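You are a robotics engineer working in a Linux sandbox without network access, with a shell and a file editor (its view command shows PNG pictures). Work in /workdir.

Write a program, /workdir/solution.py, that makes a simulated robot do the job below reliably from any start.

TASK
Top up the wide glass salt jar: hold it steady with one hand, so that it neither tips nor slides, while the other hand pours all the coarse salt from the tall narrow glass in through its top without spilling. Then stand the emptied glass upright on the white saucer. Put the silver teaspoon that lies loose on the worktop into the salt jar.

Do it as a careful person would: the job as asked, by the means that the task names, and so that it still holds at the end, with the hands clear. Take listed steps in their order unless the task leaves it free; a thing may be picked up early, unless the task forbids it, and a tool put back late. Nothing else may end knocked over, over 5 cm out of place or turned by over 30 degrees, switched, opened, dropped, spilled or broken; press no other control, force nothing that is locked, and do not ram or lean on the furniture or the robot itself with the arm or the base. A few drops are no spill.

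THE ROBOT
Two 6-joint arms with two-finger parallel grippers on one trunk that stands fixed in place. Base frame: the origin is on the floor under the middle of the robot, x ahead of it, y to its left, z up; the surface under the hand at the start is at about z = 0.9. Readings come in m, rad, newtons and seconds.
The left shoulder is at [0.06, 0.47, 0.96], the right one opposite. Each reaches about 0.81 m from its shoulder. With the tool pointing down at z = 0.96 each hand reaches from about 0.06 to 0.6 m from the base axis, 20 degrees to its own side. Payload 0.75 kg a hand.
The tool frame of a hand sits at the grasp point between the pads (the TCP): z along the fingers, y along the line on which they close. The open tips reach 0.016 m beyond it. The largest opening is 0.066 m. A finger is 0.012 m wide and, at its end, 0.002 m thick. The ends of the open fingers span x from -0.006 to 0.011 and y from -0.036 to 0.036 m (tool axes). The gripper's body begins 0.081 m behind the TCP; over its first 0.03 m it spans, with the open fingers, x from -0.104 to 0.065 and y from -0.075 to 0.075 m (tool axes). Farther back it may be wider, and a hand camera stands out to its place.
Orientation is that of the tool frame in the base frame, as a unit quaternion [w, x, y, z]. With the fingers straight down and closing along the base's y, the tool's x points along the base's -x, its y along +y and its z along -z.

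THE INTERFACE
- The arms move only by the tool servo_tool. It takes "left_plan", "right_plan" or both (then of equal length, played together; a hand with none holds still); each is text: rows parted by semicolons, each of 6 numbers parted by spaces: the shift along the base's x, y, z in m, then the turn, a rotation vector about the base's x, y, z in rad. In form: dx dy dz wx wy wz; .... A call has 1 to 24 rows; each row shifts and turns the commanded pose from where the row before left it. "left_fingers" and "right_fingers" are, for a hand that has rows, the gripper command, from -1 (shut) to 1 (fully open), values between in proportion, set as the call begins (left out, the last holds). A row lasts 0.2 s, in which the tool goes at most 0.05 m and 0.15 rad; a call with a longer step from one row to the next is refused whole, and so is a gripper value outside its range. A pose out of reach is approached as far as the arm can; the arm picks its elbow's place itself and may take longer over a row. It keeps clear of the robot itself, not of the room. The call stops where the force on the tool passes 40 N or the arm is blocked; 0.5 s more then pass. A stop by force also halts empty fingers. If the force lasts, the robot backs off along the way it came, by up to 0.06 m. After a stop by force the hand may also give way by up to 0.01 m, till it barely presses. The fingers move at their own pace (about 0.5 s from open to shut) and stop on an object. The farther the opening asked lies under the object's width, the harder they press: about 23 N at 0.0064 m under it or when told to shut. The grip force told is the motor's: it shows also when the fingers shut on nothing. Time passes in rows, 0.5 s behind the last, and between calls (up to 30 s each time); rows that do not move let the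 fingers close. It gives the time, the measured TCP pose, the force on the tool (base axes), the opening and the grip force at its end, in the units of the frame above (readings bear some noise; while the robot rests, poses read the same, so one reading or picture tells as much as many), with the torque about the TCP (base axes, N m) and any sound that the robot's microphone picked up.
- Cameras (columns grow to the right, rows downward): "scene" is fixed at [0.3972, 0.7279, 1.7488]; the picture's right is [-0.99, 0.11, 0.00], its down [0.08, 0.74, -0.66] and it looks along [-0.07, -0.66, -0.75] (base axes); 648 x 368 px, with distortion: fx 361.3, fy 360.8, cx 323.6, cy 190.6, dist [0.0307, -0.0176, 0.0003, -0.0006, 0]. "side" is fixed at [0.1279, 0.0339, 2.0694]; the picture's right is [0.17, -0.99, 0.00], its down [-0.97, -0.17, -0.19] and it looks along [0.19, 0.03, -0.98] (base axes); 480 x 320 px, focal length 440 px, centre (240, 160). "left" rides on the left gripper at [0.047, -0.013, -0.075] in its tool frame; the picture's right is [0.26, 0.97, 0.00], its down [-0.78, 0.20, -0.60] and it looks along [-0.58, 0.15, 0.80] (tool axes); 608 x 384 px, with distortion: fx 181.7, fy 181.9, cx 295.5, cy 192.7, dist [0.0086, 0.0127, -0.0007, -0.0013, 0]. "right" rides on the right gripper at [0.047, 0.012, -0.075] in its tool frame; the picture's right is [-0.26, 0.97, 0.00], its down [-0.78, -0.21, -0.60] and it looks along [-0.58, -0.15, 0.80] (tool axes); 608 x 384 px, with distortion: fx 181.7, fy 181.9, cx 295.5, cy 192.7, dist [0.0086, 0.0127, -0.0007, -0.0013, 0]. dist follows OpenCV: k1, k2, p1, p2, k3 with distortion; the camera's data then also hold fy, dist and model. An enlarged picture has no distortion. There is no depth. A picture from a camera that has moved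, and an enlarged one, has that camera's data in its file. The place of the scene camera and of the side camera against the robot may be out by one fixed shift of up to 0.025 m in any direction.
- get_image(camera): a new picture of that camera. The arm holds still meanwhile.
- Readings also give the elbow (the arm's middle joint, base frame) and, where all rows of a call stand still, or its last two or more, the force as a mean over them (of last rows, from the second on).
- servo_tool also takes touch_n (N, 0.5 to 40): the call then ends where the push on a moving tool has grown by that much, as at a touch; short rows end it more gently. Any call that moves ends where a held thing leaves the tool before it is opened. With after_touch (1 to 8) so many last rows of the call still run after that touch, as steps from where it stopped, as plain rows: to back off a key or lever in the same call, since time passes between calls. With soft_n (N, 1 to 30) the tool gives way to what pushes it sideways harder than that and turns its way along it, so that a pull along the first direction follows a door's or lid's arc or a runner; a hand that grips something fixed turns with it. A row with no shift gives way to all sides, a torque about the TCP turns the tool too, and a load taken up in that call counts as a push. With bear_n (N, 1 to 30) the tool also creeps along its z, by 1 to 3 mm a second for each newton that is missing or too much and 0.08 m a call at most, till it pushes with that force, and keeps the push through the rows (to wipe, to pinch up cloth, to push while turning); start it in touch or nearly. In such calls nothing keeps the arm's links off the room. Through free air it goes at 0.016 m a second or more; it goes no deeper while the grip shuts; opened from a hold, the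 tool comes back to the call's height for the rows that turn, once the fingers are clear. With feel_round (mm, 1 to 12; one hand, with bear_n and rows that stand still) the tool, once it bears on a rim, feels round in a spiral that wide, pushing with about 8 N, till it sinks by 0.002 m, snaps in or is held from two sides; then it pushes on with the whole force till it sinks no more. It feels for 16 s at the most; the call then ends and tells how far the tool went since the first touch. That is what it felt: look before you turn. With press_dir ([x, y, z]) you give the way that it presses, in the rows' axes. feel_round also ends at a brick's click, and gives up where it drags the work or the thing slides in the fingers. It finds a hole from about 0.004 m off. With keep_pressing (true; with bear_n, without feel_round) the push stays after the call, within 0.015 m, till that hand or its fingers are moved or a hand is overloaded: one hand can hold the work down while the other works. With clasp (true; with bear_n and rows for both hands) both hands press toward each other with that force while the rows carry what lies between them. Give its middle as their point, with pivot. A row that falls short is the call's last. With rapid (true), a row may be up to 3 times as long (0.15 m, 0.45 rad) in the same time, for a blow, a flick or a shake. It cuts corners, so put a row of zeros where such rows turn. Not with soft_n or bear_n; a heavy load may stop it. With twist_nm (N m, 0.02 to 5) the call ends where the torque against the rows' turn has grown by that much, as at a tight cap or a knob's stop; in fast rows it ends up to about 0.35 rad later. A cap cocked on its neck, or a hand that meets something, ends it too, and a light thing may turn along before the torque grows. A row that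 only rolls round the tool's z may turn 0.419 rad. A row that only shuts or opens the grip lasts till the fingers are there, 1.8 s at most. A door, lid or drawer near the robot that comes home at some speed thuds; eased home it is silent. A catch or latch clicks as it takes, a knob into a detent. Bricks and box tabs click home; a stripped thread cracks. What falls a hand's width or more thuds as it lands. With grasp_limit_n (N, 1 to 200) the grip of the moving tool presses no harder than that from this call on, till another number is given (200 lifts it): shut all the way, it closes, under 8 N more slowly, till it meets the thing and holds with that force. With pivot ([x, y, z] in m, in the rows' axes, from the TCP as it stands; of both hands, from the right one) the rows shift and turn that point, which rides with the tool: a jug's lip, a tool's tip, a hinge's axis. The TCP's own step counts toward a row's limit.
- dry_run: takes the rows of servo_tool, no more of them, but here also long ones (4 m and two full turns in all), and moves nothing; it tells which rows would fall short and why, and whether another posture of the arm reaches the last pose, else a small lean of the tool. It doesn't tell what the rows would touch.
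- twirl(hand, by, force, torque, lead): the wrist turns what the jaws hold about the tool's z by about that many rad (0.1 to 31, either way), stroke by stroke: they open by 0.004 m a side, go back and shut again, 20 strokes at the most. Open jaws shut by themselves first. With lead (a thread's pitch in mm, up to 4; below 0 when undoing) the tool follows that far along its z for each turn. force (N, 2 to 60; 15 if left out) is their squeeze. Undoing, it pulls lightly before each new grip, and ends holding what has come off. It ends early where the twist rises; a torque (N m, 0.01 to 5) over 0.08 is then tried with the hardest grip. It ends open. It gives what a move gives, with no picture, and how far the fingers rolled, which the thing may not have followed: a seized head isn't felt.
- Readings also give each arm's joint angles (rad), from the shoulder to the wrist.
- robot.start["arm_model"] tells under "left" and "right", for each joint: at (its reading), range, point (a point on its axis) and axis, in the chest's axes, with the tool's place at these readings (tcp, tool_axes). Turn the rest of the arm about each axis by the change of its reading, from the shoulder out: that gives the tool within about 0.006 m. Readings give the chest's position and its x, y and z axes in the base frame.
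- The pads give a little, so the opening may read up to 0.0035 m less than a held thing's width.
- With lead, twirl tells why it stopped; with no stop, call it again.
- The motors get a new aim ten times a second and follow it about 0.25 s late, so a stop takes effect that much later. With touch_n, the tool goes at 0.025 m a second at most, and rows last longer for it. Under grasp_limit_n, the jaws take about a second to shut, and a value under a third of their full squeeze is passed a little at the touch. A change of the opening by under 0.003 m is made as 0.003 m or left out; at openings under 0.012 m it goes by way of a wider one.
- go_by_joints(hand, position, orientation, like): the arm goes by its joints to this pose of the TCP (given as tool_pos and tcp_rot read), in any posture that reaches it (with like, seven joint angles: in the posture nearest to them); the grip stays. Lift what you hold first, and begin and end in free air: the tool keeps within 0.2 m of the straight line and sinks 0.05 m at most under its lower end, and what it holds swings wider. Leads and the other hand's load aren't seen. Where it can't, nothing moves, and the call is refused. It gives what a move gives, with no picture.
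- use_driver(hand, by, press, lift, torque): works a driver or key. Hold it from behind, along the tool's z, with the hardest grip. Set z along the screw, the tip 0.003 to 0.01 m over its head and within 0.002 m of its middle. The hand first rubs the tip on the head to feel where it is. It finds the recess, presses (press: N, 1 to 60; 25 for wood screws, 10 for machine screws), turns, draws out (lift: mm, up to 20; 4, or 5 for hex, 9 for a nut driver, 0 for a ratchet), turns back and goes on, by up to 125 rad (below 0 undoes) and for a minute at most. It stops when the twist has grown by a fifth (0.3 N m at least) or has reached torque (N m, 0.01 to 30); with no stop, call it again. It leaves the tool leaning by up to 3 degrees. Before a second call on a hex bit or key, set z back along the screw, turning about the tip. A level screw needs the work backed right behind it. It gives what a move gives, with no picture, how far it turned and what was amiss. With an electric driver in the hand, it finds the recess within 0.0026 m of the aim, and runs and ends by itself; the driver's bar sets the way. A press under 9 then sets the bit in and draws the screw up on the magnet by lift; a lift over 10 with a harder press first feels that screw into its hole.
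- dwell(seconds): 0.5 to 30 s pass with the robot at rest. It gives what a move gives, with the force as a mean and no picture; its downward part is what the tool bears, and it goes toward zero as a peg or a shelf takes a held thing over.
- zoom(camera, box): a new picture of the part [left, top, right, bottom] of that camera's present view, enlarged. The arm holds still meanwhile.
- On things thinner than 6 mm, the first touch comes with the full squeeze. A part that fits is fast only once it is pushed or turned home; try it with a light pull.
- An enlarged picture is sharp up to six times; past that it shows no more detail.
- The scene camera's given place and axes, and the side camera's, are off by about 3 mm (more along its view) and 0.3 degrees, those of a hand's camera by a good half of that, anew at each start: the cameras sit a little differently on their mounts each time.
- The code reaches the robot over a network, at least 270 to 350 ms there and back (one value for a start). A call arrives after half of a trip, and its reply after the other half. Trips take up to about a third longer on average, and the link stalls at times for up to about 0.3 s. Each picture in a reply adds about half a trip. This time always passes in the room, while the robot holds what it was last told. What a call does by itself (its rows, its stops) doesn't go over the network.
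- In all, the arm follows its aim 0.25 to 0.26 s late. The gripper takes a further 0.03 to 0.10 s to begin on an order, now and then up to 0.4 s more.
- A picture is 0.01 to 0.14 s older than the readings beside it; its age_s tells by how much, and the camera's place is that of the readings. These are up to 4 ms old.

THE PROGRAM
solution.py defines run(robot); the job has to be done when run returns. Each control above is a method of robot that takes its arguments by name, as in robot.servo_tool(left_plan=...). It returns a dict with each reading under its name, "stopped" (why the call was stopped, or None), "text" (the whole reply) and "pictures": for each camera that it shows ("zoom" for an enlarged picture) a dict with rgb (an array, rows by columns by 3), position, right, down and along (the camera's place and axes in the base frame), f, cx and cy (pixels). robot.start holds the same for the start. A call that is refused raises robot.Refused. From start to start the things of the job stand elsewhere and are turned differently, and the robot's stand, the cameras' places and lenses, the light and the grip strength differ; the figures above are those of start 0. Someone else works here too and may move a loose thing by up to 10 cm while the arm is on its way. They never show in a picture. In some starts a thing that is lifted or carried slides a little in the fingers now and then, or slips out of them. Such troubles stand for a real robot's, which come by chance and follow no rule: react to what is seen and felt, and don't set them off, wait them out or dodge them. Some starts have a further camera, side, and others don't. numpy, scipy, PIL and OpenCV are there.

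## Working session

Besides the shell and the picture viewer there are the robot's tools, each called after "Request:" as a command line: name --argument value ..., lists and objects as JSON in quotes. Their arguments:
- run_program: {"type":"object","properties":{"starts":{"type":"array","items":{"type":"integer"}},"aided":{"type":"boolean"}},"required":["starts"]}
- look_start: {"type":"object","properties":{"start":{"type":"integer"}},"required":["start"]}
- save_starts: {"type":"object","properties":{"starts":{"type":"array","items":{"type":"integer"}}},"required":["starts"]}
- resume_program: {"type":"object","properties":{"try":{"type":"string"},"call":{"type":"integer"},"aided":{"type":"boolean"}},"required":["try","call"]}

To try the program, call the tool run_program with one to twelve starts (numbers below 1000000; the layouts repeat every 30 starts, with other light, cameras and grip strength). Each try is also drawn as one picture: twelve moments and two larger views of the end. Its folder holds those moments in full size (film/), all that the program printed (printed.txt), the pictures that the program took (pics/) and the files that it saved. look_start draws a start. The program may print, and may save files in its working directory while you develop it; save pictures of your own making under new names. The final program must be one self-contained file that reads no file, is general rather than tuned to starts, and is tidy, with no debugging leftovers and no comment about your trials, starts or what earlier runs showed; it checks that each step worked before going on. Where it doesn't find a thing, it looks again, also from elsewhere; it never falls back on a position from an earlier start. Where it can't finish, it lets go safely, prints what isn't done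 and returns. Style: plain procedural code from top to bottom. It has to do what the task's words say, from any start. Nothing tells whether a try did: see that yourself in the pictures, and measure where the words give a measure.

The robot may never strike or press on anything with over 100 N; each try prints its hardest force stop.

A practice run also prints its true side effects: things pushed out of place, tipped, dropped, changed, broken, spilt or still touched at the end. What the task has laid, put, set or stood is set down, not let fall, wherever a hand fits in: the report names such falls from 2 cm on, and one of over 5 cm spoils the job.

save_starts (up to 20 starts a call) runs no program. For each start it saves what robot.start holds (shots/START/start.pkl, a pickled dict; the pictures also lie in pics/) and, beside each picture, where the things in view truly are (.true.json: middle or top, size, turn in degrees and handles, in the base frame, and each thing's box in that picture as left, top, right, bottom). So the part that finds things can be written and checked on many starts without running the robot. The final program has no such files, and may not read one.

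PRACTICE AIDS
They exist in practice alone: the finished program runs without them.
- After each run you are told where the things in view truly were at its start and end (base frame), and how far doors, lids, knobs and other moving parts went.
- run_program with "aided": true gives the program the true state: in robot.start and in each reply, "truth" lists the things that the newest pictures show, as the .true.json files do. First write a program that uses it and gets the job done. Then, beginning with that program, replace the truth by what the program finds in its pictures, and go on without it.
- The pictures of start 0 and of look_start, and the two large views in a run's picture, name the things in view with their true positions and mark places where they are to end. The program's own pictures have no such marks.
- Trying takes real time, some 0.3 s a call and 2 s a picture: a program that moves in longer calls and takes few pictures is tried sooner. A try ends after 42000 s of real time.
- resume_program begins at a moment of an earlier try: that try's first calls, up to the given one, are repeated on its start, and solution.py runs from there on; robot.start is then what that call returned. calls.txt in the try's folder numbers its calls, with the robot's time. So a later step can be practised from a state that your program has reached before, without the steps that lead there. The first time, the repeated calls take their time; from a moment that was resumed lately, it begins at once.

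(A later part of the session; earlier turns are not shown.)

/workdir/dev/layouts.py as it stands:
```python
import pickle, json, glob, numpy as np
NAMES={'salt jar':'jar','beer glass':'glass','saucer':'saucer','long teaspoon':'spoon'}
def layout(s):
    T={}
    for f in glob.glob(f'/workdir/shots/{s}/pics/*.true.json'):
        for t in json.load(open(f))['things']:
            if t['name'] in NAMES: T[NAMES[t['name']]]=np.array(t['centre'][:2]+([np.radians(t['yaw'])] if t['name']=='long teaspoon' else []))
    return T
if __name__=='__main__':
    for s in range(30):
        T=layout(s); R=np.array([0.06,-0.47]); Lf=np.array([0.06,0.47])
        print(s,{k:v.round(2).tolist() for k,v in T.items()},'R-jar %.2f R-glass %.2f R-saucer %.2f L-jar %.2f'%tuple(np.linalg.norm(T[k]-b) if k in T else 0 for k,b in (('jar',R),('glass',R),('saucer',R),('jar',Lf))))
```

```bash
cd /workdir && cat parts/70_see* parts/75_survey*
```

```text
# ---------------------------------------------------------------- finding things by their outlines

# Round things: radius and height of the lower and of the upper edge.
PROFILES = {"jar": (0.0605, 0.002, JAR_RADIUS, 0.118), "glass": (GLASS_FOOT, 0, 0.0305, GLASS_HEIGHT),
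            "saucer": (SAUCER_RADIUS, 0.012, SAUCER_RADIUS, SAUCER_HEIGHT)}
# One side of the spoon, from the handle's end to the bowl's tip: the edge's place, and its slope outward.
SPOON_EDGE = np.array([[-0.0675, 0, 0.003, 180], [-0.064, 0.005, 0.003, 120], [-0.055, 0.0068, 0.003, 90],
                       [-0.04, 0.006, 0.004, 90], [-0.025, 0.005, 0.004, 90], [-0.01, 0.0042, 0.004, 90],
                       [0.005, 0.0035, 0.005, 90], [0.017, 0.0032, 0.006, 90], [0.029, 0.009, 0.008, 135],
                       [0.036, 0.013, 0.008, 110], [0.045, 0.014, 0.008, 88], [0.054, 0.0122, 0.008, 70],
                       [0.062, 0.008, 0.008, 50], [0.0675, 0, 0.008, 0]]) * [1, 1, 1, DEG]


def outline(name, eye, grow):
    """Points in order round a thing's outline, grown by `grow`, as seen from `eye`; all in the thing's frame."""
    if name == "spoon":
        side = SPOON_EDGE[:, :3] + grow * heading_vector(SPOON_EDGE[:, 3])
        side[:, 1] = np.maximum(side[:, 1], 0)
        return np.vstack([side, side[-2:0:-1] * [1, -1, 1]])
    foot, low, rim, high = PROFILES[name]
    edge = np.arccos(np.minimum(rim / np.hypot(eye[..., :1], eye[..., 1:2]), 1))
    near, up = np.linspace(-1, 1, 11), np.linspace(0, 1, 10)[1:-1]
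    top = np.where(eye[..., 2:] > high, np.pi + (np.pi - edge) * np.linspace(-1, 1, 17), edge * np.linspace(1, -1, 17))
    azimuth = np.concatenate([edge * near, edge + 0 * up, top, -edge + 0 * up], -1) + np.arctan2(eye[..., 1:2], eye[..., :1])
    share = np.r_[0 * near, up, np.ones(17), up[::-1]][:, None]
    return ((foot + grow + share * (rim - foot)) * heading_vector(azimuth)
            + (low + share * (high - low) + (2 * share - 1) * grow / 2) * UP)


def eye_of(camera, poses):
    """The camera's place in the frame of each pose."""
    return np.einsum("...i,...ij->...j", camera[0] - poses[0], poses[1])


def visible_part(world, shot, name):
    """Mask of the pixels of a shot that show neither an arm nor a standing thing other than this one."""
    if "open" not in shot:
        shot["open"] = open_view(world, shot)
    mask, camera = shot["open"].copy(), camera_pose(world, shot)
    for other in {"jar", "glass"} & set(world["things"]) - {name}:
        pose = world["things"][other]
        pixels = to_pixels(shot, camera, carry_points(pose, outline(other, eye_of(camera, pose), 0.002)))
        if pixels.min() > -1e3:
            cv2.fillConvexPoly(mask, np.rint(pixels).astype(np.int32), 0)
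    return mask


def outline_fit(world, shots, name, poses, reach):
    """For each pose, how clearly the shots show the thing lighter than its surroundings: up to 1."""
    total, seen = 0, 0.25
    for shot in shots:
        camera, visible = camera_pose(world, shot), visible_part(world, shot, name)
        blur = 0.45 * reach * shot["focal"][0] / max(np.linalg.norm(poses[0].mean(0) - camera[0]), 0.08)
        light = cv2.GaussianBlur(shot["light"] + 8 * (name == "glass") * shot["green"], (0, 0), max(blur, 0.4))
        inner, outer = (carry_points(poses, outline(name, eye_of(camera, poses), grow)).astype(np.float32)
                        for grow in (-reach, reach))
        rays = outer - camera[0].astype(np.float32)
        behind = camera[0][:2] + rays[..., :2] * (TOP - camera[0][2]) / np.minimum(rays[..., 2:], -1e-3)
        rays /= np.linalg.norm(rays, axis=-1, keepdims=True)
        weight = np.linalg.norm(np.roll(rays, 1, -2) - np.roll(rays, -1, -2), axis=-1)
        weight *= np.where((np.abs(behind - [0.48, 0]) < [0.26, 0.5]).all(-1), 1, 0.3) / weight.sum(-1, keepdims=True)
        inner, outer = to_pixels(shot, camera, inner), to_pixels(shot, camera, outer)
        weight *= sample(visible, inner) * sample(visible, outer)
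        total = total + (weight * np.tanh((sample(light, inner) - sample(light, outer)) / 0.5)).sum(-1)
        seen = seen + weight.sum(-1)
    return total / seen


def glass_fit(world, shot, poses, reach):
    """For each pose, how clearly a close shot shows the glass's green outline and its rim: up to 1."""
    camera, reach = camera_pose(world, shot), max(reach, 0.0022)
    eye = eye_of(camera, poses)
    image = cv2.GaussianBlur(np.dstack([shot["light"] / 0.08, shot["green"] / 0.012]), (0, 0),
                             2 * reach * shot["focal"][0])

    def beside(loop, side):
        """Lightness and greenness outside (1), on (0) or inside (-1) a closed line."""
        normal = np.cross(np.roll(loop, 1, -2) - np.roll(loop, -1, -2), loop - eye[..., None, :])
        points = loop + side * reach * normal / (np.linalg.norm(normal, axis=-1, keepdims=True) + 1e-9)
        return sample(image, to_pixels(shot, camera, carry_points(poses, points).astype(np.float32)))

    inside, outside = (beside(outline("glass", eye, -0.0015), side)[..., 1] for side in (-1, 1))
    wall = np.tanh(inside - outside) * (inside != 0) * (outside != 0)
    rim = 0.0295 * heading_vector(np.arange(32) * 2 * np.pi / 32) + 0.1235 * UP
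    ridge = np.maximum(np.tanh(beside(rim, 0) - np.maximum(beside(rim, -1), beside(rim, 1))), -0.2)
    return 0.55 * np.average(wall, -1, np.repeat([1, 0.3, 1], [19, 17, 8])) + ridge.mean(-2) @ [0.2, 0.25]


def standing(settings, height=TOP):
    """Poses of things that stand or lie at (x, y, heading)."""
    return settings * [1, 1, 0] + height * UP, about(2, settings[..., 2])


def heading_of(axes):
    return np.arctan2(axes[1, 0], axes[0, 0])


def refine(score, setting, steps):
    """Climb to the best setting within about three `steps`; return it with its score."""
    grid = combinations(*[step * np.arange(-2, 3) if step else [0] for step in steps])
    for scale in (1, 0.5, 0.25, 0.1):
        settings = setting + scale * grid
        setting = settings[score(settings, max(scale * steps[0], 0.001)).argmax()]
    return setting, score(setting[None], 0.003)[0]


def best_of(score, settings, steps, reach):
    """Refine the best few settings that lie apart; return the winner with its score."""
    scores, found = score(settings, reach), []
    for _ in range(4):
        best = settings[scores.argmax()]
        found.append(refine(score, best, steps))
        scores[(np.abs(settings - best) <= 6 * np.array(steps)).all(1)] = -1
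    return max(found, key=lambda result: result[1])


def search(world, shots, name, low, high):
    """The best fitting (x, y, heading) of a thing in a rectangle of the worktop, and its fit."""
    def fit(settings, reach):
        return outline_fit(world, shots, name, standing(settings), reach)

    def lone_fit(settings, reach):
        """A light strip that runs on beyond either end is no spoon."""
        along = 0.11 * heading_vector(settings[:, 2])
        return fit(settings, reach) - np.maximum(np.maximum(fit(settings + along, reach), fit(settings - along, reach)), 0)

    spoon = name == "spoon"
    settings = combinations(*(np.arange(a, b, 0.01) for a, b in zip(low, high)), np.arange(30 if spoon else 1) * 12 * DEG)
    for other in set(TUBES) & set(world["things"]) - {name}:
        if {name, other} != {"glass", "saucer"}:
            apart = np.linalg.norm(settings[:, :2] - world["things"][other][0][:2], axis=1)
            settings = settings[apart > TUBES[other][1] + TUBES.get(name, (0, 0))[1] - 0.015]
    rough = np.concatenate([fit(part, 0.008) for part in np.array_split(settings, len(settings) // 8000 + 1)])
    return best_of(lone_fit if spoon else fit, settings[rough.argsort()[-1500:]], [0.004, 0.004, 0.08 * spoon], 0.008)


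# ---------------------------------------------------------------- looking round

# Where the left hand looks at the worktop from (position; heading, pitch, roll); the right one mirrors it.
VIEWPOINTS = (((0.26, 0.08, 1.14), (25, 20, -160)), ((0.28, -0.03, 1.12), (-40, 20, 135)),
              ((0.29, -0.07, 1.13), (-95, 20, -30)), ((0.27, 0.02, 1.11), (-115, 65, -165)),
              ((0.47, 0.42, 1.12), (-95, 45, -10)))
LOOKOUTS = (((0.25, 0.36, 1.13), (0, 85, 0)), ((0.28, 0.1, 1.13), (-40, 85, 0)), ((0.45, 0.26, 1.13), (-70, 80, 0)))
WATCHING = ((0.42, 0.2, 1.12), (-95, 70, 0))
PARKED = ((0.07, 0.21, 1.07), (-88, 65, 0))
FOUND, SEEN = 0.48, 0.3                     # least fit of an outline: in a search, and in one close look


def go_to_viewpoint(robot, world, hand, viewpoint):
    mirror = 1 if hand == "left" else -1
    axes = tool_axes(*(np.array(viewpoint[1]) * [mirror, 1, mirror] * DEG))
    return travel(robot, world, hand, (np.array(viewpoint[0]) * [1, mirror, 1], axes))


def snap(robot, world, camera):
    return make_shot(world, camera, robot.get_image(camera=camera)["pictures"][camera])


def zoom_on(robot, world, camera, points):
    """An enlarged shot by a fixed camera that takes in these points; None if they are out of its view."""
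    whole = world["overview"][camera]
    pixels = to_pixels(whole, camera_pose(world, whole), np.asarray(points))
    size = whole["light"].shape[::-1]
    low, high = np.clip(pixels.min(0), 0, size), np.clip(pixels.max(0), 0, size)
    if (high - low).min() >= 12:
        box = [int(value) for value in np.r_[low, high]]
        return make_shot(world, camera, robot.zoom(camera=camera, box=box)["pictures"]["zoom"])


def picture_worktop(robot, world):
    """Shots of the worktop in strips, by each fixed camera."""
    strips = [combinations([0.24, 0.72], [y - 0.18, y + 0.18], [TOP]) for y in (-0.34, 0.02, 0.38)]
    return {camera: [shot for shot in (zoom_on(robot, world, camera, strip) for strip in strips) if shot]
            for camera in world["overview"]}


def tour(robot, world, viewpoints):
    """Shots by one hand after the other; both end parked."""
    shots = []
    for hand in HANDS:
        shots += [snap(robot, world, hand) for viewpoint in viewpoints if go_to_viewpoint(robot, world, hand, viewpoint)]
        go_to_viewpoint(robot, world, hand, PARKED)
    return shots


def find_things(world, shots):
    """Search the whole worktop for the loose things; those that don't show are dropped from the list."""
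    names = [name for name in ("saucer", "jar", "glass", "spoon") if name in world["loose"]]
    for name in names:
        world["things"].pop(name, None)
    for name in names:
        setting, fit = search(world, shots, name, (0.22, -0.52), (0.72, 0.54))
        if fit > FOUND:
            world["things"][name] = standing(setting)


def survey(robot, world):
    """Picture the worktop with every camera, calibrate arms and cameras by that, and find the things."""
    shots = tour(robot, world, VIEWPOINTS + (LOOKOUTS if world["survey"] else ()))
    world["survey"], world["tied"] = picture_worktop(robot, world), []
    calibrate(world, shots + (world["survey"]["scene"] if len(world["survey"]) > 1 else []), (44, 10, 4))
    if any(sum(bool(shot["ties"]) for shot in shots if shot["camera"] == hand) < 3 for hand in HANDS):
        return False
    shots += sum(world["survey"].values(), [])
    find_things(world, shots)
    if not world["loose"] <= set(world["things"]):
        return False
    map_clutter(world, shots)
    return True


def has_moved(before, after):
    return np.linalg.norm((after[0] - before[0])[:2]) > 0.012 or after[1][:, 0] @ before[1][:, 0] < 0.98


def shows(world, shots, name):
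    """Whether shots show a thing in the place where it is taken to be."""
    place, axes = world["things"][name]
    return outline_fit(world, shots, name, (place[None], axes[None]), 0.004)[0] > FOUND


def look_round(robot, world, hands=()):
    """Look whether the loose things are still in their places, and follow those that were moved."""
    corners = np.vstack([thing + combinations([-0.16, 0.16], [-0.16, 0.16], [0, 0.12])
                         for thing, _ in world["things"].values()])
    shots = [snap(robot, world, hand) for hand in hands]
    shots += [shot for shot in (zoom_on(robot, world, camera, corners) for camera in world["overview"]) if shot]
    for name in sorted(world["loose"] & set(world["things"])):
        if not shows(world, shots, name):
            place, axes = world["things"][name]
            setting, fit = search(world, shots, name, place[:2] - 0.13, place[:2] + 0.13)
            if fit > FOUND:
                world["things"][name] = standing(setting) if name == "spoon" else (standing(setting)[0], axes)
    return shots


def still_there(robot, world, name):
    """Look round with all cameras; True if they show this thing where it was."""
    before = world["things"][name]
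    return shows(world, look_round(robot, world, HANDS), name) and not has_moved(before, world["things"][name])


def close_look(world, shot, name):
    """Set a thing's place by a hand's camera alone, which is free of the arm's errors; False if it isn't there."""
    place, axes = world["things"][name]

    def fit(settings, reach):
        poses = standing(settings, place[2])
        return glass_fit(world, shot, poses, reach) if name == "glass" else outline_fit(world, [shot], name, poses, reach)

    nearby = np.arange(-0.012, 0.0121, 0.002)
    setting, score = best_of(fit, combinations(place[0] + nearby, place[1] + nearby, [heading_of(axes)]),
                             [0.001, 0.001, 0.03 * (name == "spoon")], 0.004)
    if score > SEEN:
        world["things"][name] = standing(setting, place[2])
    return score > SEEN
```

```bash
cd /workdir && cat parts/80_job* parts/85_spoonjob*
```

```text
# ---------------------------------------------------------------- taking and leaving things

GRIPPED = {"glass": (0.044, 0.062), "spoon": (0.004, 0.017), "jar": (0.002, 0.018)}    # the fingers' opening


def holds(world, hand, name):
    return world["holding"][hand] == name and GRIPPED[name][0] < world["opening"][hand] < GRIPPED[name][1]


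def held_pose(world, hand):
    """Pose of the thing that a hand has gripped."""
    position, axes = tool_pose(world, hand)
    return position + axes @ world["grip"][hand][0], axes @ world["grip"][hand][1]


def note_grip(world, hand, pose):
    """Note that the thing in a hand is at this pose."""
    position, axes = tool_pose(world, hand)
    grip = (pose[0] - position) @ axes, axes.T @ pose[1]
    world["grip"][hand] = grip
    world["load"][hand] = glass_balls(grip) if world["holding"][hand] == "glass" else spoon_balls(grip)


def come_to(robot, world, hand, name, pose):
    """Bring a hand to a pose close before a thing; False unless the thing is still there."""
    before = world["things"][name]
    if not travel(robot, world, hand, pose):
        return False
    world["way out"][hand] = pose
    shots = look_round(robot, world, [hand])
    return not has_moved(before, world["things"][name]) and close_look(world, shots[0], name)


def grip_thing(robot, world, hand, name):
    """Shut the fingers on the glass or the spoon, which that brings midway between them."""
    set_fingers(robot, world, hand, 0)
    place, axes = world["things"][name]
    across = np.cross(UP, np.cross(tool_pose(world, hand)[1][:, 1], UP))
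    world["holding"][hand] = name
    note_grip(world, hand, (place + across * (across @ (tool_pose(world, hand)[0] - place)), axes))
    if not holds(world, hand, name):
        return False
    world["taken from"][name] = world["things"].pop(name)[0]
    return True


def let_go(robot, world, hand):
    """Open the fingers and draw the hand straight back."""
    name = world["holding"][hand]
    if name:
        set_fingers(robot, world, hand, {"glass": OPEN, "jar": RIM_OPENING, "spoon": 0.024}[name])
    world["holding"][hand], world["load"][hand] = None, NO_LOAD
    if hand in world["way out"]:
        go_straight(robot, world, hand, world["way out"].pop(hand), 0.3)


# ---------------------------------------------------------------- the glass and the jar

def take_glass(robot, world, plan):
    """Grip the standing glass from the side."""
    def grasp(distance):
        return backed_off(tool_for(plan["grip"], *world["things"]["glass"]), distance)

    if plan is None:
        return False
    world["things"]["glass"] = world["things"]["glass"][0], about(2, plan["heading"])
    set_fingers(robot, world, "right", OPEN)
    if not come_to(robot, world, "right", "glass", grasp(STAND_OFF)):
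        return False
    return (go_straight(robot, world, "right", grasp(0.05), within=0.003)
            and close_look(world, snap(robot, world, "right"), "glass")
            and go_straight(robot, world, "right", grasp(0.025), 0.2, 0.0025)
            and go_straight(robot, world, "right", grasp(0), 0.2, 0.003)
            and close_look(world, snap(robot, world, "right"), "glass")
            and settle(robot, world, "right", grasp(0), 0.003)
            and grip_thing(robot, world, "right", "glass"))


def check_grip(robot, world):
    """See how the glass sits in the fingers, for it may slide or swing; return the shot, or None if it is gone."""
    shot = snap(robot, world, "right")
    place, axes = held_pose(world, "right")
    pivot = np.array([0, 0, axes[:, 2] @ (tool_pose(world, "right")[0] - place)])

    def poses(settings):
        swung = axes @ about(1, settings[..., 3]) @ about(0, settings[..., 4])
        return place + (pivot + settings[..., :3]) @ axes.T - swung @ pivot, swung

    def fit(settings, reach):
        return glass_fit(world, shot, poses(settings), reach) - np.linalg.norm(settings * [4, 4, 4, 0.2, 0.2], axis=-1)

    slides = np.arange(-0.024, 0.0241, 0.002)
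    setting, score = best_of(fit, combinations(slides, [0], slides, np.arange(-30, 31, 3) * DEG, [0]),
                             [0.001, 0.0005, 0.001, 0.02, 0.008], 0.004)
    if score > SEEN:
        note_grip(world, "right", poses(setting))
    return shot if holds(world, "right", "glass") else None


def shows_salt(world, shot):
    """Whether the lower part of the held glass is filled with grains, whose edges run in all directions."""
    points = carry_points(held_pose(world, "right"),
                          combinations(np.linspace(-0.02, 0.02, 80), [-0.008], np.linspace(0.013, 0.037, 48))[:, [1, 0, 2]])
    patch = sample(cv2.GaussianBlur(shot["light"], (0, 0), 1), to_pixels(shot, camera_pose(world, shot), points))
    across, along = np.gradient(patch.reshape(80, 48))
    strength, direction = np.tanh(np.hypot(across, along) / 0.015)**2, 2 * np.arctan2(across, along)
    edges, cosine, sine = (cv2.GaussianBlur(strength * part, (0, 0), 6) for part in (1, np.cos(direction), np.sin(direction)))
    return np.percentile(edges - np.hypot(cosine, sine), 20) > 0.5


def carry_glass(robot, world, foot, heading):
    """Carry the glass, about upright, till its foot is at this place."""
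    def postures(settings):
        axes = about(2, settings[..., 3]) @ about(1, settings[..., 4]) @ about(0, settings[..., 5])
        return inverse(world["arm"]["right"], *tool_for(world["grip"]["right"], settings[..., :3], axes))

    world["way out"].pop("right", None)
    lacking = TOP + 0.022 - held_pose(world, "right")[0][2]
    if lacking > 0.004 and not (go_straight(robot, world, "right", raised(tool_pose(world, "right"), lacking), within=0.01)
                                and check_grip(robot, world)):
        return False
    place, axes = held_pose(world, "right")
    path = find_route(world, "right", np.r_[place, Rotation.from_matrix(axes).as_euler("ZYX")], np.r_[foot, heading, 0, 0],
                      postures, np.array([0.08, 0.08, 0.1, 0.3, 0.2, 0]))
    return path is not None and follow(robot, world, "right", path, 0.5) and bool(check_grip(robot, world))


def hold_jar(robot, world):
    """Pinch the jar's rim with the left hand, where that leaves room for the pour."""
    plan = plan_hold(world)
    if plan is None:
        return False
    offset, axes = plan["hold"][0] - world["things"]["jar"][0], plan["hold"][1]

    def hold(share):
        return off_rim((world["things"]["jar"][0] + offset, axes), share)

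    set_fingers(robot, world, "left", RIM_OPENING)
    if not (come_to(robot, world, "left", "jar", hold(1))
            and go_straight(robot, world, "left", hold(0.55), 0.25, 0.003)
            and close_look(world, snap(robot, world, "left"), "jar")
            and go_straight(robot, world, "left", hold(0), 0.2, 0.0025)
            and relax(robot, world, "left")):
        return False
    world["holding"]["left"] = "jar"
    set_fingers(robot, world, "left", 0, force=10)
    return holds(world, "left", "jar") and close_look(world, snap(robot, world, "left"), "jar")


def tip_glass(robot, world):
    """Tip the glass over the jar, aiming anew at each pause, and bring it upright again; True if that emptied it."""
    path, stage, emptied = None, 0, False
    for goal, pace in ((5, 0.5), (7, 0.15), (8, 0.15), (10, 0.25), (10, 0.25)):
        plan = plan_pour(world, stage)
        if plan is None or not holds(world, "left", "jar"):
            break
        path = plan[1]
        shot = follow(robot, world, "right", path[stage:goal + 1], pace) and check_grip(robot, world)
        if not shot:
            break
        stage = goal
        emptied = emptied or (stage == len(POUR) - 1 and not shows_salt(world, shot))
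    if path is not None and holds(world, "right", "glass"):
        tilt = np.arccos(held_pose(world, "right")[1][2, 2])
        follow(robot, world, "right", path[:max(1, np.searchsorted(POUR[:, 0], tilt))][::-1], 0.5)
    return emptied


def pour_salt(robot, world):
    """Take the glass, hold the jar, and pour till the glass is empty."""
    if not (holds(world, "right", "glass") or take_glass(robot, world, plan_grasp(world))):
        return False
    plan = (holds(world, "left", "jar") or hold_jar(robot, world)) and plan_pour(world)
    if not plan:
        return False
    foot = pour_poses(world["things"]["jar"][0], *plan[0][:, None])[0][0]
    if not (carry_glass(robot, world, foot, plan[0][0]) and tip_glass(robot, world)):
        return False
    let_go(robot, world, "left")
    return True


def bring_glass_over(robot, world, foot):
    """Carry the glass till it hangs over a place to stand; return its heading there, or None."""
    cost, joints = side_approaches(world, world["grip"]["right"], foot)
    best = (cost + 0.3 * posture_distance(joints, true_joints(world, "right"))).argmin()
    if cost[best] < 40 and carry_glass(robot, world, foot + 0.035 * UP, HEADINGS[best]):
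        return HEADINGS[best]


def set_glass_down(robot, world, foot, heading):
    """Lower the glass, which hangs over this place, till it stands; let go and draw back."""
    pose = tool_for(world["grip"]["right"], foot, about(2, heading))
    if not (go_straight(robot, world, "right", raised(pose, 0.025), within=0.0025)
            and go_straight(robot, world, "right", raised(pose, 0.01), 0.15)
            and sink_to_touch(robot, world, "right", 0.035)):
        return False
    world["things"]["glass"] = standing(np.r_[held_pose(world, "right")[0][:2], heading], foot[2])
    world["way out"]["right"] = backed_off(tool_pose(world, "right"), STAND_OFF)
    let_go(robot, world, "right")
    return True


def glass_stands(robot, world):
    """Whether the glass just let go shows upright in its place, from where the hand is or else from higher up."""
    position, axes = tool_pose(world, "right")
    return close_look(world, snap(robot, world, "right"), "glass") or (
        go_straight(robot, world, "right", (position + 0.06 * UP, axes @ about(1, 20 * DEG)))
        and close_look(world, snap(robot, world, "right"), "glass"))


def stand_glass(robot, world):
    """Stand the emptied glass on the saucer."""
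    go_to_viewpoint(robot, world, "left", WATCHING)
    if not (holds(world, "right", "glass") or take_glass(robot, world, plan_regrasp(world))):
        return False
    look_round(robot, world, ["left"])
    well = world["things"]["saucer"][0] + SAUCER_WELL * UP
    heading = bring_glass_over(robot, world, well)
    if heading is None or not (still_there(robot, world, "saucer") and set_glass_down(robot, world, well, heading)
                               and glass_stands(robot, world)):
        return False
    look_round(robot, world, ["left"])
    if np.linalg.norm((world["things"]["glass"][0] - world["things"]["saucer"][0])[:2]) > 0.02:
        return False
    world["loose"] -= {"glass", "saucer"}
    go_to_viewpoint(robot, world, "right", PARKED)
    return True


# ---------------------------------------------------------------- the spoon

def take_spoon(robot, world):
    """Pinch the spoon's handle and lift it."""
    grip = plan_spoon(world)
    if grip is None:
        return False

    def grasp(height):
        return raised(tool_for(grip, *world["things"]["spoon"]), height)

    set_fingers(robot, world, "left", SPOON_OPENING)
    if not (come_to(robot, world, "left", "spoon", grasp(0.05))
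            and go_straight(robot, world, "left", grasp(0.02), within=0.0025)
            and close_look(world, snap(robot, world, "left"), "spoon")
            and go_straight(robot, world, "left", grasp(0.007), 0.15, 0.003)
            and sink_to_touch(robot, world, "left", 0.018)
            and grip_thing(robot, world, "left", "spoon")):
        return False
    return go_straight(robot, world, "left", world["way out"].pop("left"), 0.25) and holds(world, "left", "spoon")


def set_spoon_down(robot, world):
    """Lay the gripped spoon on an open part of the worktop."""
    pose = plan_spoon_rest(world)
    if (travel(robot, world, "left", raised(pose, 0.05)) and go_straight(robot, world, "left", raised(pose, 0.012), 0.2)
            and sink_to_touch(robot, world, "left", 0.025)):
        place, axes = held_pose(world, "left")
        world["things"]["spoon"] = standing(np.r_[place[:2], heading_of(axes)])
        world["way out"]["left"] = raised(pose, 0.05)
        let_go(robot, world, "left")


def lay_spoon_in(robot, world):
    """Take the spoon, anew if the first grip is awkward, and lay it on the salt in the jar."""
    if not (holds(world, "left", "spoon") or take_spoon(robot, world)):
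        return False
    cost, over, inside = best_way_in(world, world["grip"]["left"])
    if cost > AWKWARD + 2:
        set_spoon_down(robot, world)
        return False
    if not (travel(robot, world, "left", over) and still_there(robot, world, "jar")
            and settle(robot, world, "left", over, 0.003)):
        return False
    world["way out"]["left"] = over
    if not (go_straight(robot, world, "left", raised(inside, 0.03), 0.3, 0.004)
            and go_straight(robot, world, "left", inside, 0.12) and holds(world, "left", "spoon")):
        return False
    world["things"]["spoon"] = held_pose(world, "left")
    let_go(robot, world, "left")
    return True


def last_seen_in_jar(world):
    things = world["things"]
    return "spoon" in things and np.linalg.norm((things["spoon"][0] - things["jar"][0])[:2]) < JAR_RADIUS - JAR_WALL


def put_spoon(robot, world):
    """Put the spoon into the jar, and see that it has not landed beside it."""
    if not (last_seen_in_jar(world) or lay_spoon_in(robot, world)):
        return False
    go_to_viewpoint(robot, world, "left", WATCHING)
    look_round(robot, world, ["left"])
    go_to_viewpoint(robot, world, "left", PARKED)
    look_round(robot, world)
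    return last_seen_in_jar(world)


# ---------------------------------------------------------------- the job

ATTEMPTS = 7


def draw_back(robot, world):
    """Draw away each hand that holds nothing or is in the jar."""
    for hand in HANDS:
        name = world["holding"][hand]
        if name and holds(world, hand, name):
            if name == "spoon" and hand in world["way out"]:
                go_straight(robot, world, hand, world["way out"].pop(hand))
            continue
        if name and name not in world["things"]:
            place, axes = held_pose(world, hand)
            world["things"][name] = standing(np.r_[place[:2], heading_of(axes)])
            world["way out"].setdefault(hand, backed_off(tool_pose(world, hand), STAND_OFF))
        let_go(robot, world, hand)


def empty_hands(robot, world):
    """Let go of the jar, and set the glass or the spoon down on the worktop."""
    if world["holding"]["left"] == "jar":
        let_go(robot, world, "left")
    if holds(world, "right", "glass"):
        heading = bring_glass_over(robot, world, world["taken from"]["glass"])
        if heading is not None:
            set_glass_down(robot, world, world["taken from"]["glass"], heading)
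    if holds(world, "left", "spoon"):
        set_spoon_down(robot, world)


def recover(robot, world, thorough):
    """After a step went wrong: draw back and look again; if `thorough`, with empty hands and from elsewhere."""
    draw_back(robot, world)
    if world["holding"]["left"] == "jar" and not holds(world, "right", "glass"):
        let_go(robot, world, "left")
    if world["things"]:
        look_round(robot, world, HANDS)
    if thorough:
        empty_hands(robot, world)
        if not any(world["holding"].values()):
            shots = tour(robot, world, LOOKOUTS)
            find_things(world, shots + sum(picture_worktop(robot, world).values(), []))


def new_world(start):
    world = {"arm": {hand: read_arm(start, hand) for hand in HANDS}, "joints": {}, "opening": {},
             "sag": dict.fromkeys(HANDS, SAG), "calibration": np.zeros(len(CALIBRATION_SPREAD)), "survey": {},
             "things": {}, "loose": {"jar", "glass", "saucer", "spoon"}, "clutter": clutter_distances(True),
             "holding": dict.fromkeys(HANDS), "load": dict.fromkeys(HANDS, NO_LOAD),
             "stop": "", "grip": {}, "way out": {}, "taken from": {}}
    take_readings(world, start)
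    world["aim"] = dict(world["joints"])
    world["overview"] = {camera: make_shot(world, camera, picture)
                         for camera, picture in start["pictures"].items() if camera not in HANDS}
    return world


def carry_out(robot, world, step, needs):
    """Try a step till it has worked; False if it doesn't."""
    for attempt in range(ATTEMPTS):
        try:
            if attempt and step is not survey:
                recover(robot, world, thorough=attempt % 3 == 0)
            if set(needs) <= set(world["things"]) | set(world["holding"].values()) and step(robot, world):
                return True
        except robot.Refused as refusal:
            print("A call was refused:", refusal)
    return False


def run(robot):
    world = new_world(robot.start)
    steps = [(survey, (), "find the jar, the glass, the saucer and the teaspoon"),
             (pour_salt, ("glass", "jar", "saucer"), "pour the salt into the jar"),
             (stand_glass, ("glass", "saucer"), "stand the glass on the saucer"),
             (put_spoon, ("spoon", "jar"), "put the teaspoon into the jar")]
    while steps and carry_out(robot, world, *steps[0][:2]):
        steps.pop(0)
    if steps:
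        draw_back(robot, world)
        empty_hands(robot, world)
        for hand in HANDS:
            if not world["holding"][hand]:
                go_to_viewpoint(robot, world, hand, PARKED)
        print("Not done:", "; ".join(step[2] for step in steps))
    else:
        print("Done: the salt is in the jar, the glass on the saucer and the teaspoon in the jar.")
```

```bash
cd /workdir && cat dev/fake.py dev/wrap.py build.sh; cat /tmp/f1.txt /tmp/f2.txt | cut -c1-260
```

```text
# offline kinematic stand-in: runs the job's flow with true places, no pictures
import off
from off import *
from layouts import layout
import json
st=pickle.load(open('/workdir/shots/0/start.pkl','rb'))
CL=np.load('/workdir/dev/clutter_1.npy')
def stand(s):
    for f in glob.glob(f'/workdir/shots/{s}/pics/*.true.json'):
        for t in json.load(open(f))['things']:
            if t['name']=='washer programme dial': return np.rint((np.array(t['centre'][:2])-[0.192,0.641])*100).astype(int)
class Robot:
    class Refused(Exception): pass
LOGS=[]
def aim_along(robot,world,hand,aims):
    aims=np.array(aims); world['aim'][hand]=aims[-1]; world['joints'][hand]=world['target']
    return True
def lead_through(robot,world,hand,path,pace,boldness):
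    dense=np.concatenate([a+np.linspace(0,1,5)[1:,None]*(b-a) for a,b in zip(path,path[1:])])
    length=np.maximum(rows_needed(steps_between(world["arm"][hand],path)),np.abs(np.diff(path,axis=0)).max(1)/0.2).sum()
    w=without(world,'glass') if hand=='right' and 'glass' in world['loose'] else world
    gap=clearance(w,hand,dense,world['opening'][hand],world['load'][hand],touching=['worktop']+(['jar'] if hand=='left' and not world['holding']['left']=='spoon' else [])+(['saucer'] if hand=='right' else [])).min()
    m=world['stat']; m['rows']+=length/pace+5; m['gap']=min(m['gap'],(gap,world['phase'])); m['theta '+hand]=min(m.get('theta '+hand,9),dense[:,2].min()-0.196)
    if hand=='right' and world['holding']['right'] and world['phase']=='carry_glass':
        ax=forward(world['arm'][hand],dense)[3]@world['grip']['right'][1]; m['tilt']=max(m['tilt'],np.arccos(ax[:,2,2].min())/DEG)
    world['joints'][hand]=path[-1]; world['aim'][hand]=path[-1]+SAG; return True
def set_fingers(robot,world,hand,opening,force=200):
    world['opening'][hand]=opening if opening else (0.054 if hand=='right' else 0.01); return world['opening'][hand]
def sink_to_touch(robot,world,hand,depth):
    p,R=tool_pose(world,hand); world['joints'][hand]=inverse(world['arm'][hand],p-(0.01 if hand=='right' else 0.012 if world['holding']['left'] else 0.007)*UP,R); return True
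for n,f in dict(lead_through=lead_through,set_fingers=set_fingers,sink_to_touch=sink_to_touch,relax=lambda *a:True,snap=lambda *a:{'x':1},look_round=lambda *a:[None],
    close_look=lambda *a:True,check_grip=lambda *a:{'x':1},shows=lambda *a:True,shows_salt=lambda *a:False,picture_worktop=lambda *a:{},find_things=lambda *a:None).items(): setattr(off,n,f)
def traced(name,show=None):
    f=getattr(off,name)
    def g(*a,**k):
        w=[x for x in a if isinstance(x,dict) and 'arm' in x][0]; old=w['phase']
        if name in('carry_glass','tip_glass','hold_jar','take_glass','take_spoon','set_glass_down','lay_spoon_in'): w['phase']=name
        r=f(*a,**k); w['phase']=old
        if r is None or r is False: LOGS.append(name+'!')
        elif show and show(a,r): LOGS.append(show(a,r))
        return r
    setattr(off,name,g)
for n in ('carry_glass','tip_glass','hold_jar','take_glass','take_spoon','set_glass_down','travel','lay_spoon_in','follow','set_spoon_down'): traced(n)
traced('plan_grasp',lambda a,r:'g%.0f h%.0f p%.0f'%(r['cost'],r['heading']/DEG,np.arcsin(-r['grip'][1][2,2])/DEG))
traced('plan_pour',lambda a,r:len(a)==1 and 'way%s'%np.rint(r[0]/[DEG,1,DEG,1]).astype(int).tolist())
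traced('plan_spoon',lambda a,r:'sp a%.0f p%.0f in%.0f'%(-1e3*r[0]@r[1][:,0],np.arctan2(-r[1][2,2],r[1][2,0])/DEG,best_way_in(a[0],r)[0]))
def mkworld(s,T=None):
    w=new_world(st); T=T or layout(s)
    w['things']={k:standing(np.r_[v[:2],v[2] if len(v)>2 else 0]) for k,v in T.items()}
    w['clutter']=clutter_distances(ndimage.shift(CL,np.r_[stand(s),0],order=0,mode='nearest'))
    w['stat']={'rows':0,'gap':(1,''),'tilt':0}; w['phase']=''
    for h in HANDS: w['joints'][h]=inverse(w['arm'][h],np.array(PARKED[0])*[1,1 if h=='left' else -1,1],tool_axes(*(np.array(PARKED[1])*[1 if h=='left' else -1,1,1]*DEG)))
    return w
def job(w,steps=None):
    LOGS.clear(); ok=True
    for step,needs in steps or ((off.pour_salt,()),(off.stand_glass,()),(off.put_spoon,())):
        if not off.carry_out(Robot,w,step,needs): ok=False; break
    m=w['stat']
    return ok,'%s rows %d gap %.0f %s tilt %.0f thL %.2f thR %.2f | %s'%('OK ' if ok else 'BAD',m['rows'],m['gap'][0]*1e3,m['gap'][1][:9],m['tilt'],m.get('theta left',9),m.get('theta right',9),' '.join(LOGS)[:200])
if __name__=='__main__':
    for s in map(int,sys.argv[1:]):
        t=time.time(); print(s,job(mkworld(s))[1],'%.0fs'%(time.time()-t),flush=True)


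# ================= dev wrapper
import pickle, time, traceback
LOG = []
WORLD = []
NO_SIDE = False
_new_world = new_world
def new_world(start):
    if NO_SIDE: start = {**start, 'pictures': {k: v for k, v in start['pictures'].items() if k != 'side'}}
    w = _new_world(start); WORLD.append(w); return w
def _snapshot():
    if not WORLD: return {}
    w = WORLD[0]
    return {k: (dict(w[k]) if isinstance(w[k], dict) else w[k]) for k in ('calibration', 'aim', 'things', 'sag', 'load', 'grip', 'holding') if k in w}
def mark(*a):
    LOG.append(('mark', {'text': ' '.join(str(x) for x in a)}, {}, _snapshot()))
class Proxy:
    def __init__(self, robot):
        self.robot = robot; self.start = robot.start; self.Refused = robot.Refused
        LOG.append(('start', {}, robot.start, {}))
    def __getattr__(self, name):
        def call(**k):
            r = getattr(self.robot, name)(**k)
            LOG.append((name, k, r, _snapshot()))
            if r.get('stopped') or 'out of reach' in r.get('text', ''): print('  [%d] STOP %s %s' % (len(LOG) - 1, r.get('stopped'), r['text'][:100].replace('\n', ' ')))
            return r
        return call
def _traced(name, show=lambda a, r: r, loud=lambda r: False):
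    f = globals()[name]
    def g(*a, **k):
        r = f(*a, **k)
        if name != 'follow' or not r: mark(name, *[x for x in a if isinstance(x, str)], '->', show(a, r))
        if loud(r): print('  [%d] %s' % (len(LOG) - 1, LOG[-1][1]['text']))
        return r
    globals()[name] = g
for _n in ('take_glass', 'hold_jar', 'come_to', 'carry_glass', 'set_glass_down', 'take_spoon', 'sink_to_touch', 'travel', 'close_look', 'tip_glass', 'grip_thing', 'survey', 'pour_salt', 'stand_glass', 'put_spoon', 'still_there', 'follow'):
    _traced(_n, loud=lambda r: not r)
for _n in ('set_fingers', 'shows_salt', 'recover', 'set_spoon_down'):
    _traced(_n)
_traced('search', lambda a, r: '%s %.2f' % (np.round(r[0], 4), r[1]))
_traced('best_of', lambda a, r: '%s %.2f' % (np.round(r[0] * 1000).astype(int), r[1]))
_traced('plan_grasp', lambda a, r: r and '%.1f h%.0f pitch %.0f' % (r['cost'], r['heading'] / DEG, np.arcsin(-r['grip'][1][2, 2]) / DEG), lambda r: r is None)
_traced('plan_hold', lambda a, r: r and '%.1f' % r['cost'], lambda r: r is None)
_traced('plan_pour', lambda a, r: r and str(np.round(r[0] / [DEG, 1, DEG, 1])), lambda r: r is None)
_traced('plan_spoon', lambda a, r: r is not None, lambda r: r is None)
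_run = run
def run(robot):
    try:
        _run(Proxy(robot))
    except Exception:
        traceback.print_exc()
    mark('end')
    pickle.dump(LOG, open('log.pkl', 'wb'))
#!/bin/bash
cd /workdir
if [ "$1" = final ]; then cat parts/*.py > solution.py; else cat parts/*.py dev/wrap.py > solution.py; fi
python3 -c "import solution" && wc -l solution.py; rm -rf __pycache__
0 OK  rows 513 gap 7 lay_spoon tilt 7 thL 0.92 thR 0.85 | g4 h90 p24 way[128, 1, 13, 1] sp a-47 p105 in6 30s
1 OK  rows 581 gap 12 lay_spoon tilt 4 thL 0.92 thR 0.78 | g3 h-38 p24 way[38, -1, 13, 1] sp a-51 p90 in2 36s
2 OK  rows 618 gap 6 tip_glass tilt 16 thL 0.71 thR 0.24 | g19 h-30 p12 way[45, -1, 0, 1] sp a-51 p90 in2 20s
3 OK  rows 590 gap 12 lay_spoon tilt 3 thL 0.92 thR 0.82 | g3 h-7 p24 way[22, -1, 13, 1] sp a-51 p90 in2 28s
4 OK  rows 547 gap 10 tip_glass tilt 11 thL 0.75 thR 0.63 | g6 h-7 p18 way[38, -1, 7, 1] sp a-43 p75 in2 24s
5 OK  rows 827 gap 12 lay_spoon tilt 17 thL 0.82 thR 0.77 | g4 h90 p24 way[135, 1, 13, 1] carry_glass! carry_glass! carry_glass! sp a-51 p90 in2 37s
6 OK  rows 527 gap 10 tip_glass tilt 5 thL 0.57 thR 0.72 | g4 h68 p24 way[98, 1, 13, 1] sp a-43 p75 in3 16s
7 OK  rows 605 gap 12 lay_spoon tilt 9 thL 0.69 thR 1.16 | g3 h-7 p24 way[22, -1, 13, 1] sp a-51 p90 in2 27s
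8 OK  rows 537 gap 7 lay_spoon tilt 3 thL 0.92 thR 1.27 | g4 h15 p24 way[-7, -1, 13, 1] sp a-47 p105 in6 34s
9 OK  rows 519 gap 12 lay_spoon tilt 3 thL 0.92 thR 0.86 | g3 h90 p24 way[112, 1, 13, 1] sp a-51 p90 in2 35s
10 OK  rows 527 gap 12 lay_spoon tilt 4 thL 0.79 thR 0.87 | g3 h82 p24 way[112, 1, 13, 1] sp a-43 p75 in2 31s
11 OK  rows 557 gap 9 take_spoo tilt 4 thL 0.92 thR 0.77 | g3 h-22 p24 way[30, -1, 13, 1] sp a-51 p90 in2 38s
12 OK  rows 537 gap 8 take_spoo tilt 2 thL 0.92 thR 0.88 | g3 h-38 p24 way[7, -1, 13, 1] sp a-51 p90 in2 32s
13 OK  rows 542 gap 12 lay_spoon tilt 3 thL 0.81 thR 1.19 | g3 h-30 p24 way[7, -1, 13, 1] sp a-51 p90 in2 25s
14 OK  rows 558 gap 9 tip_glass tilt 8 thL 0.75 thR 1.18 | g4 h0 p24 way[22, -1, 13, 1] sp a-51 p90 in5 14s
15 OK  rows 567 gap 12 lay_spoon tilt 3 thL 0.62 thR 1.13 | g3 h-15 p24 way[15, -1, 13, 1] sp a-51 p90 in2 21s
16 OK  rows 546 gap 12 take_glas tilt 3 thL 0.74 thR 0.86 | g3 h-38 p24 way[7, -1, 13, 1] sp a-51 p90 in2 25s
17 OK  rows 530 gap 12 lay_spoon tilt 9 thL 0.71 thR 1.02 | g3 h-22 p24 way[7, -1, 13, 1] sp a-43 p75 in2 23s
18 OK  rows 522 gap 11 lay_spoon tilt 3 thL 0.61 thR 1.28 | g4 h-22 p24 way[15, -1, 13, 1] sp a-43 p75 in3 18s
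19 OK  rows 474 gap -1 tip_glass tilt 4 thL 0.41 thR 0.54 | g11 h75 p24 way[105, 1, 7, 1] sp a-51 p105 in7 15s
20 OK  rows 530 gap 12 lay_spoon tilt 4 thL 0.92 thR 0.62 | g4 h-15 p24 way[38, -1, 13, 1] sp a-51 p90 in2 33s
21 OK  rows 529 gap 7 lay_spoon tilt 2 thL 0.90 thR 1.08 | g3 h0 p24 way[7, -1, 13, 1] sp a-47 p105 in6 24s
22 OK  rows 573 gap 12 lay_spoon tilt 3 thL 0.78 thR 1.00 | g3 h-22 p24 way[22, -1, 13, 1] sp a-51 p90 in2 21s
23 OK  rows 541 gap 11 lay_spoon tilt 4 thL 0.56 thR 1.19 | g4 h75 p24 way[105, 1, 13, 1] sp a-43 p75 in3 19s
24 OK  rows 578 gap 12 lay_spoon tilt 4 thL 0.70 thR 0.93 | g3 h-30 p24 way[22, -1, 13, 1] sp a-51 p90 in2 20s
25 OK  rows 569 gap 12 lay_spoon tilt 2 thL 0.92 thR 0.85 | g3 h-22 p24 way[7, -1, 13, 1] sp a-51 p90 in2 34s
26 OK  rows 523 gap 12 lay_spoon tilt 4 thL 0.89 thR 1.18 | g3 h7 p24 way[15, -1, 13, 1] sp a-43 p75 in2 32s
27 OK  rows 775 gap 6 take_spoo tilt 10 thL 0.82 thR 0.30 | g13 h112 p12 way[75, 1, 0, 1] carry_glass! carry_glass! carry_glass! sp a-43 p75 in2 43s
28 OK  rows 532 gap 11 lay_spoon tilt 5 thL 0.67 thR 1.31 | g4 h15 p24 way[22, -1, 13, 1] sp a-43 p75 in3 21s
29 OK  rows 575 gap 12 lay_spoon tilt 2 thL 0.77 thR 0.65 | g4 h-38 p24 way[22, -1, 13, 1] sp a-51 p90 in2 23s
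```

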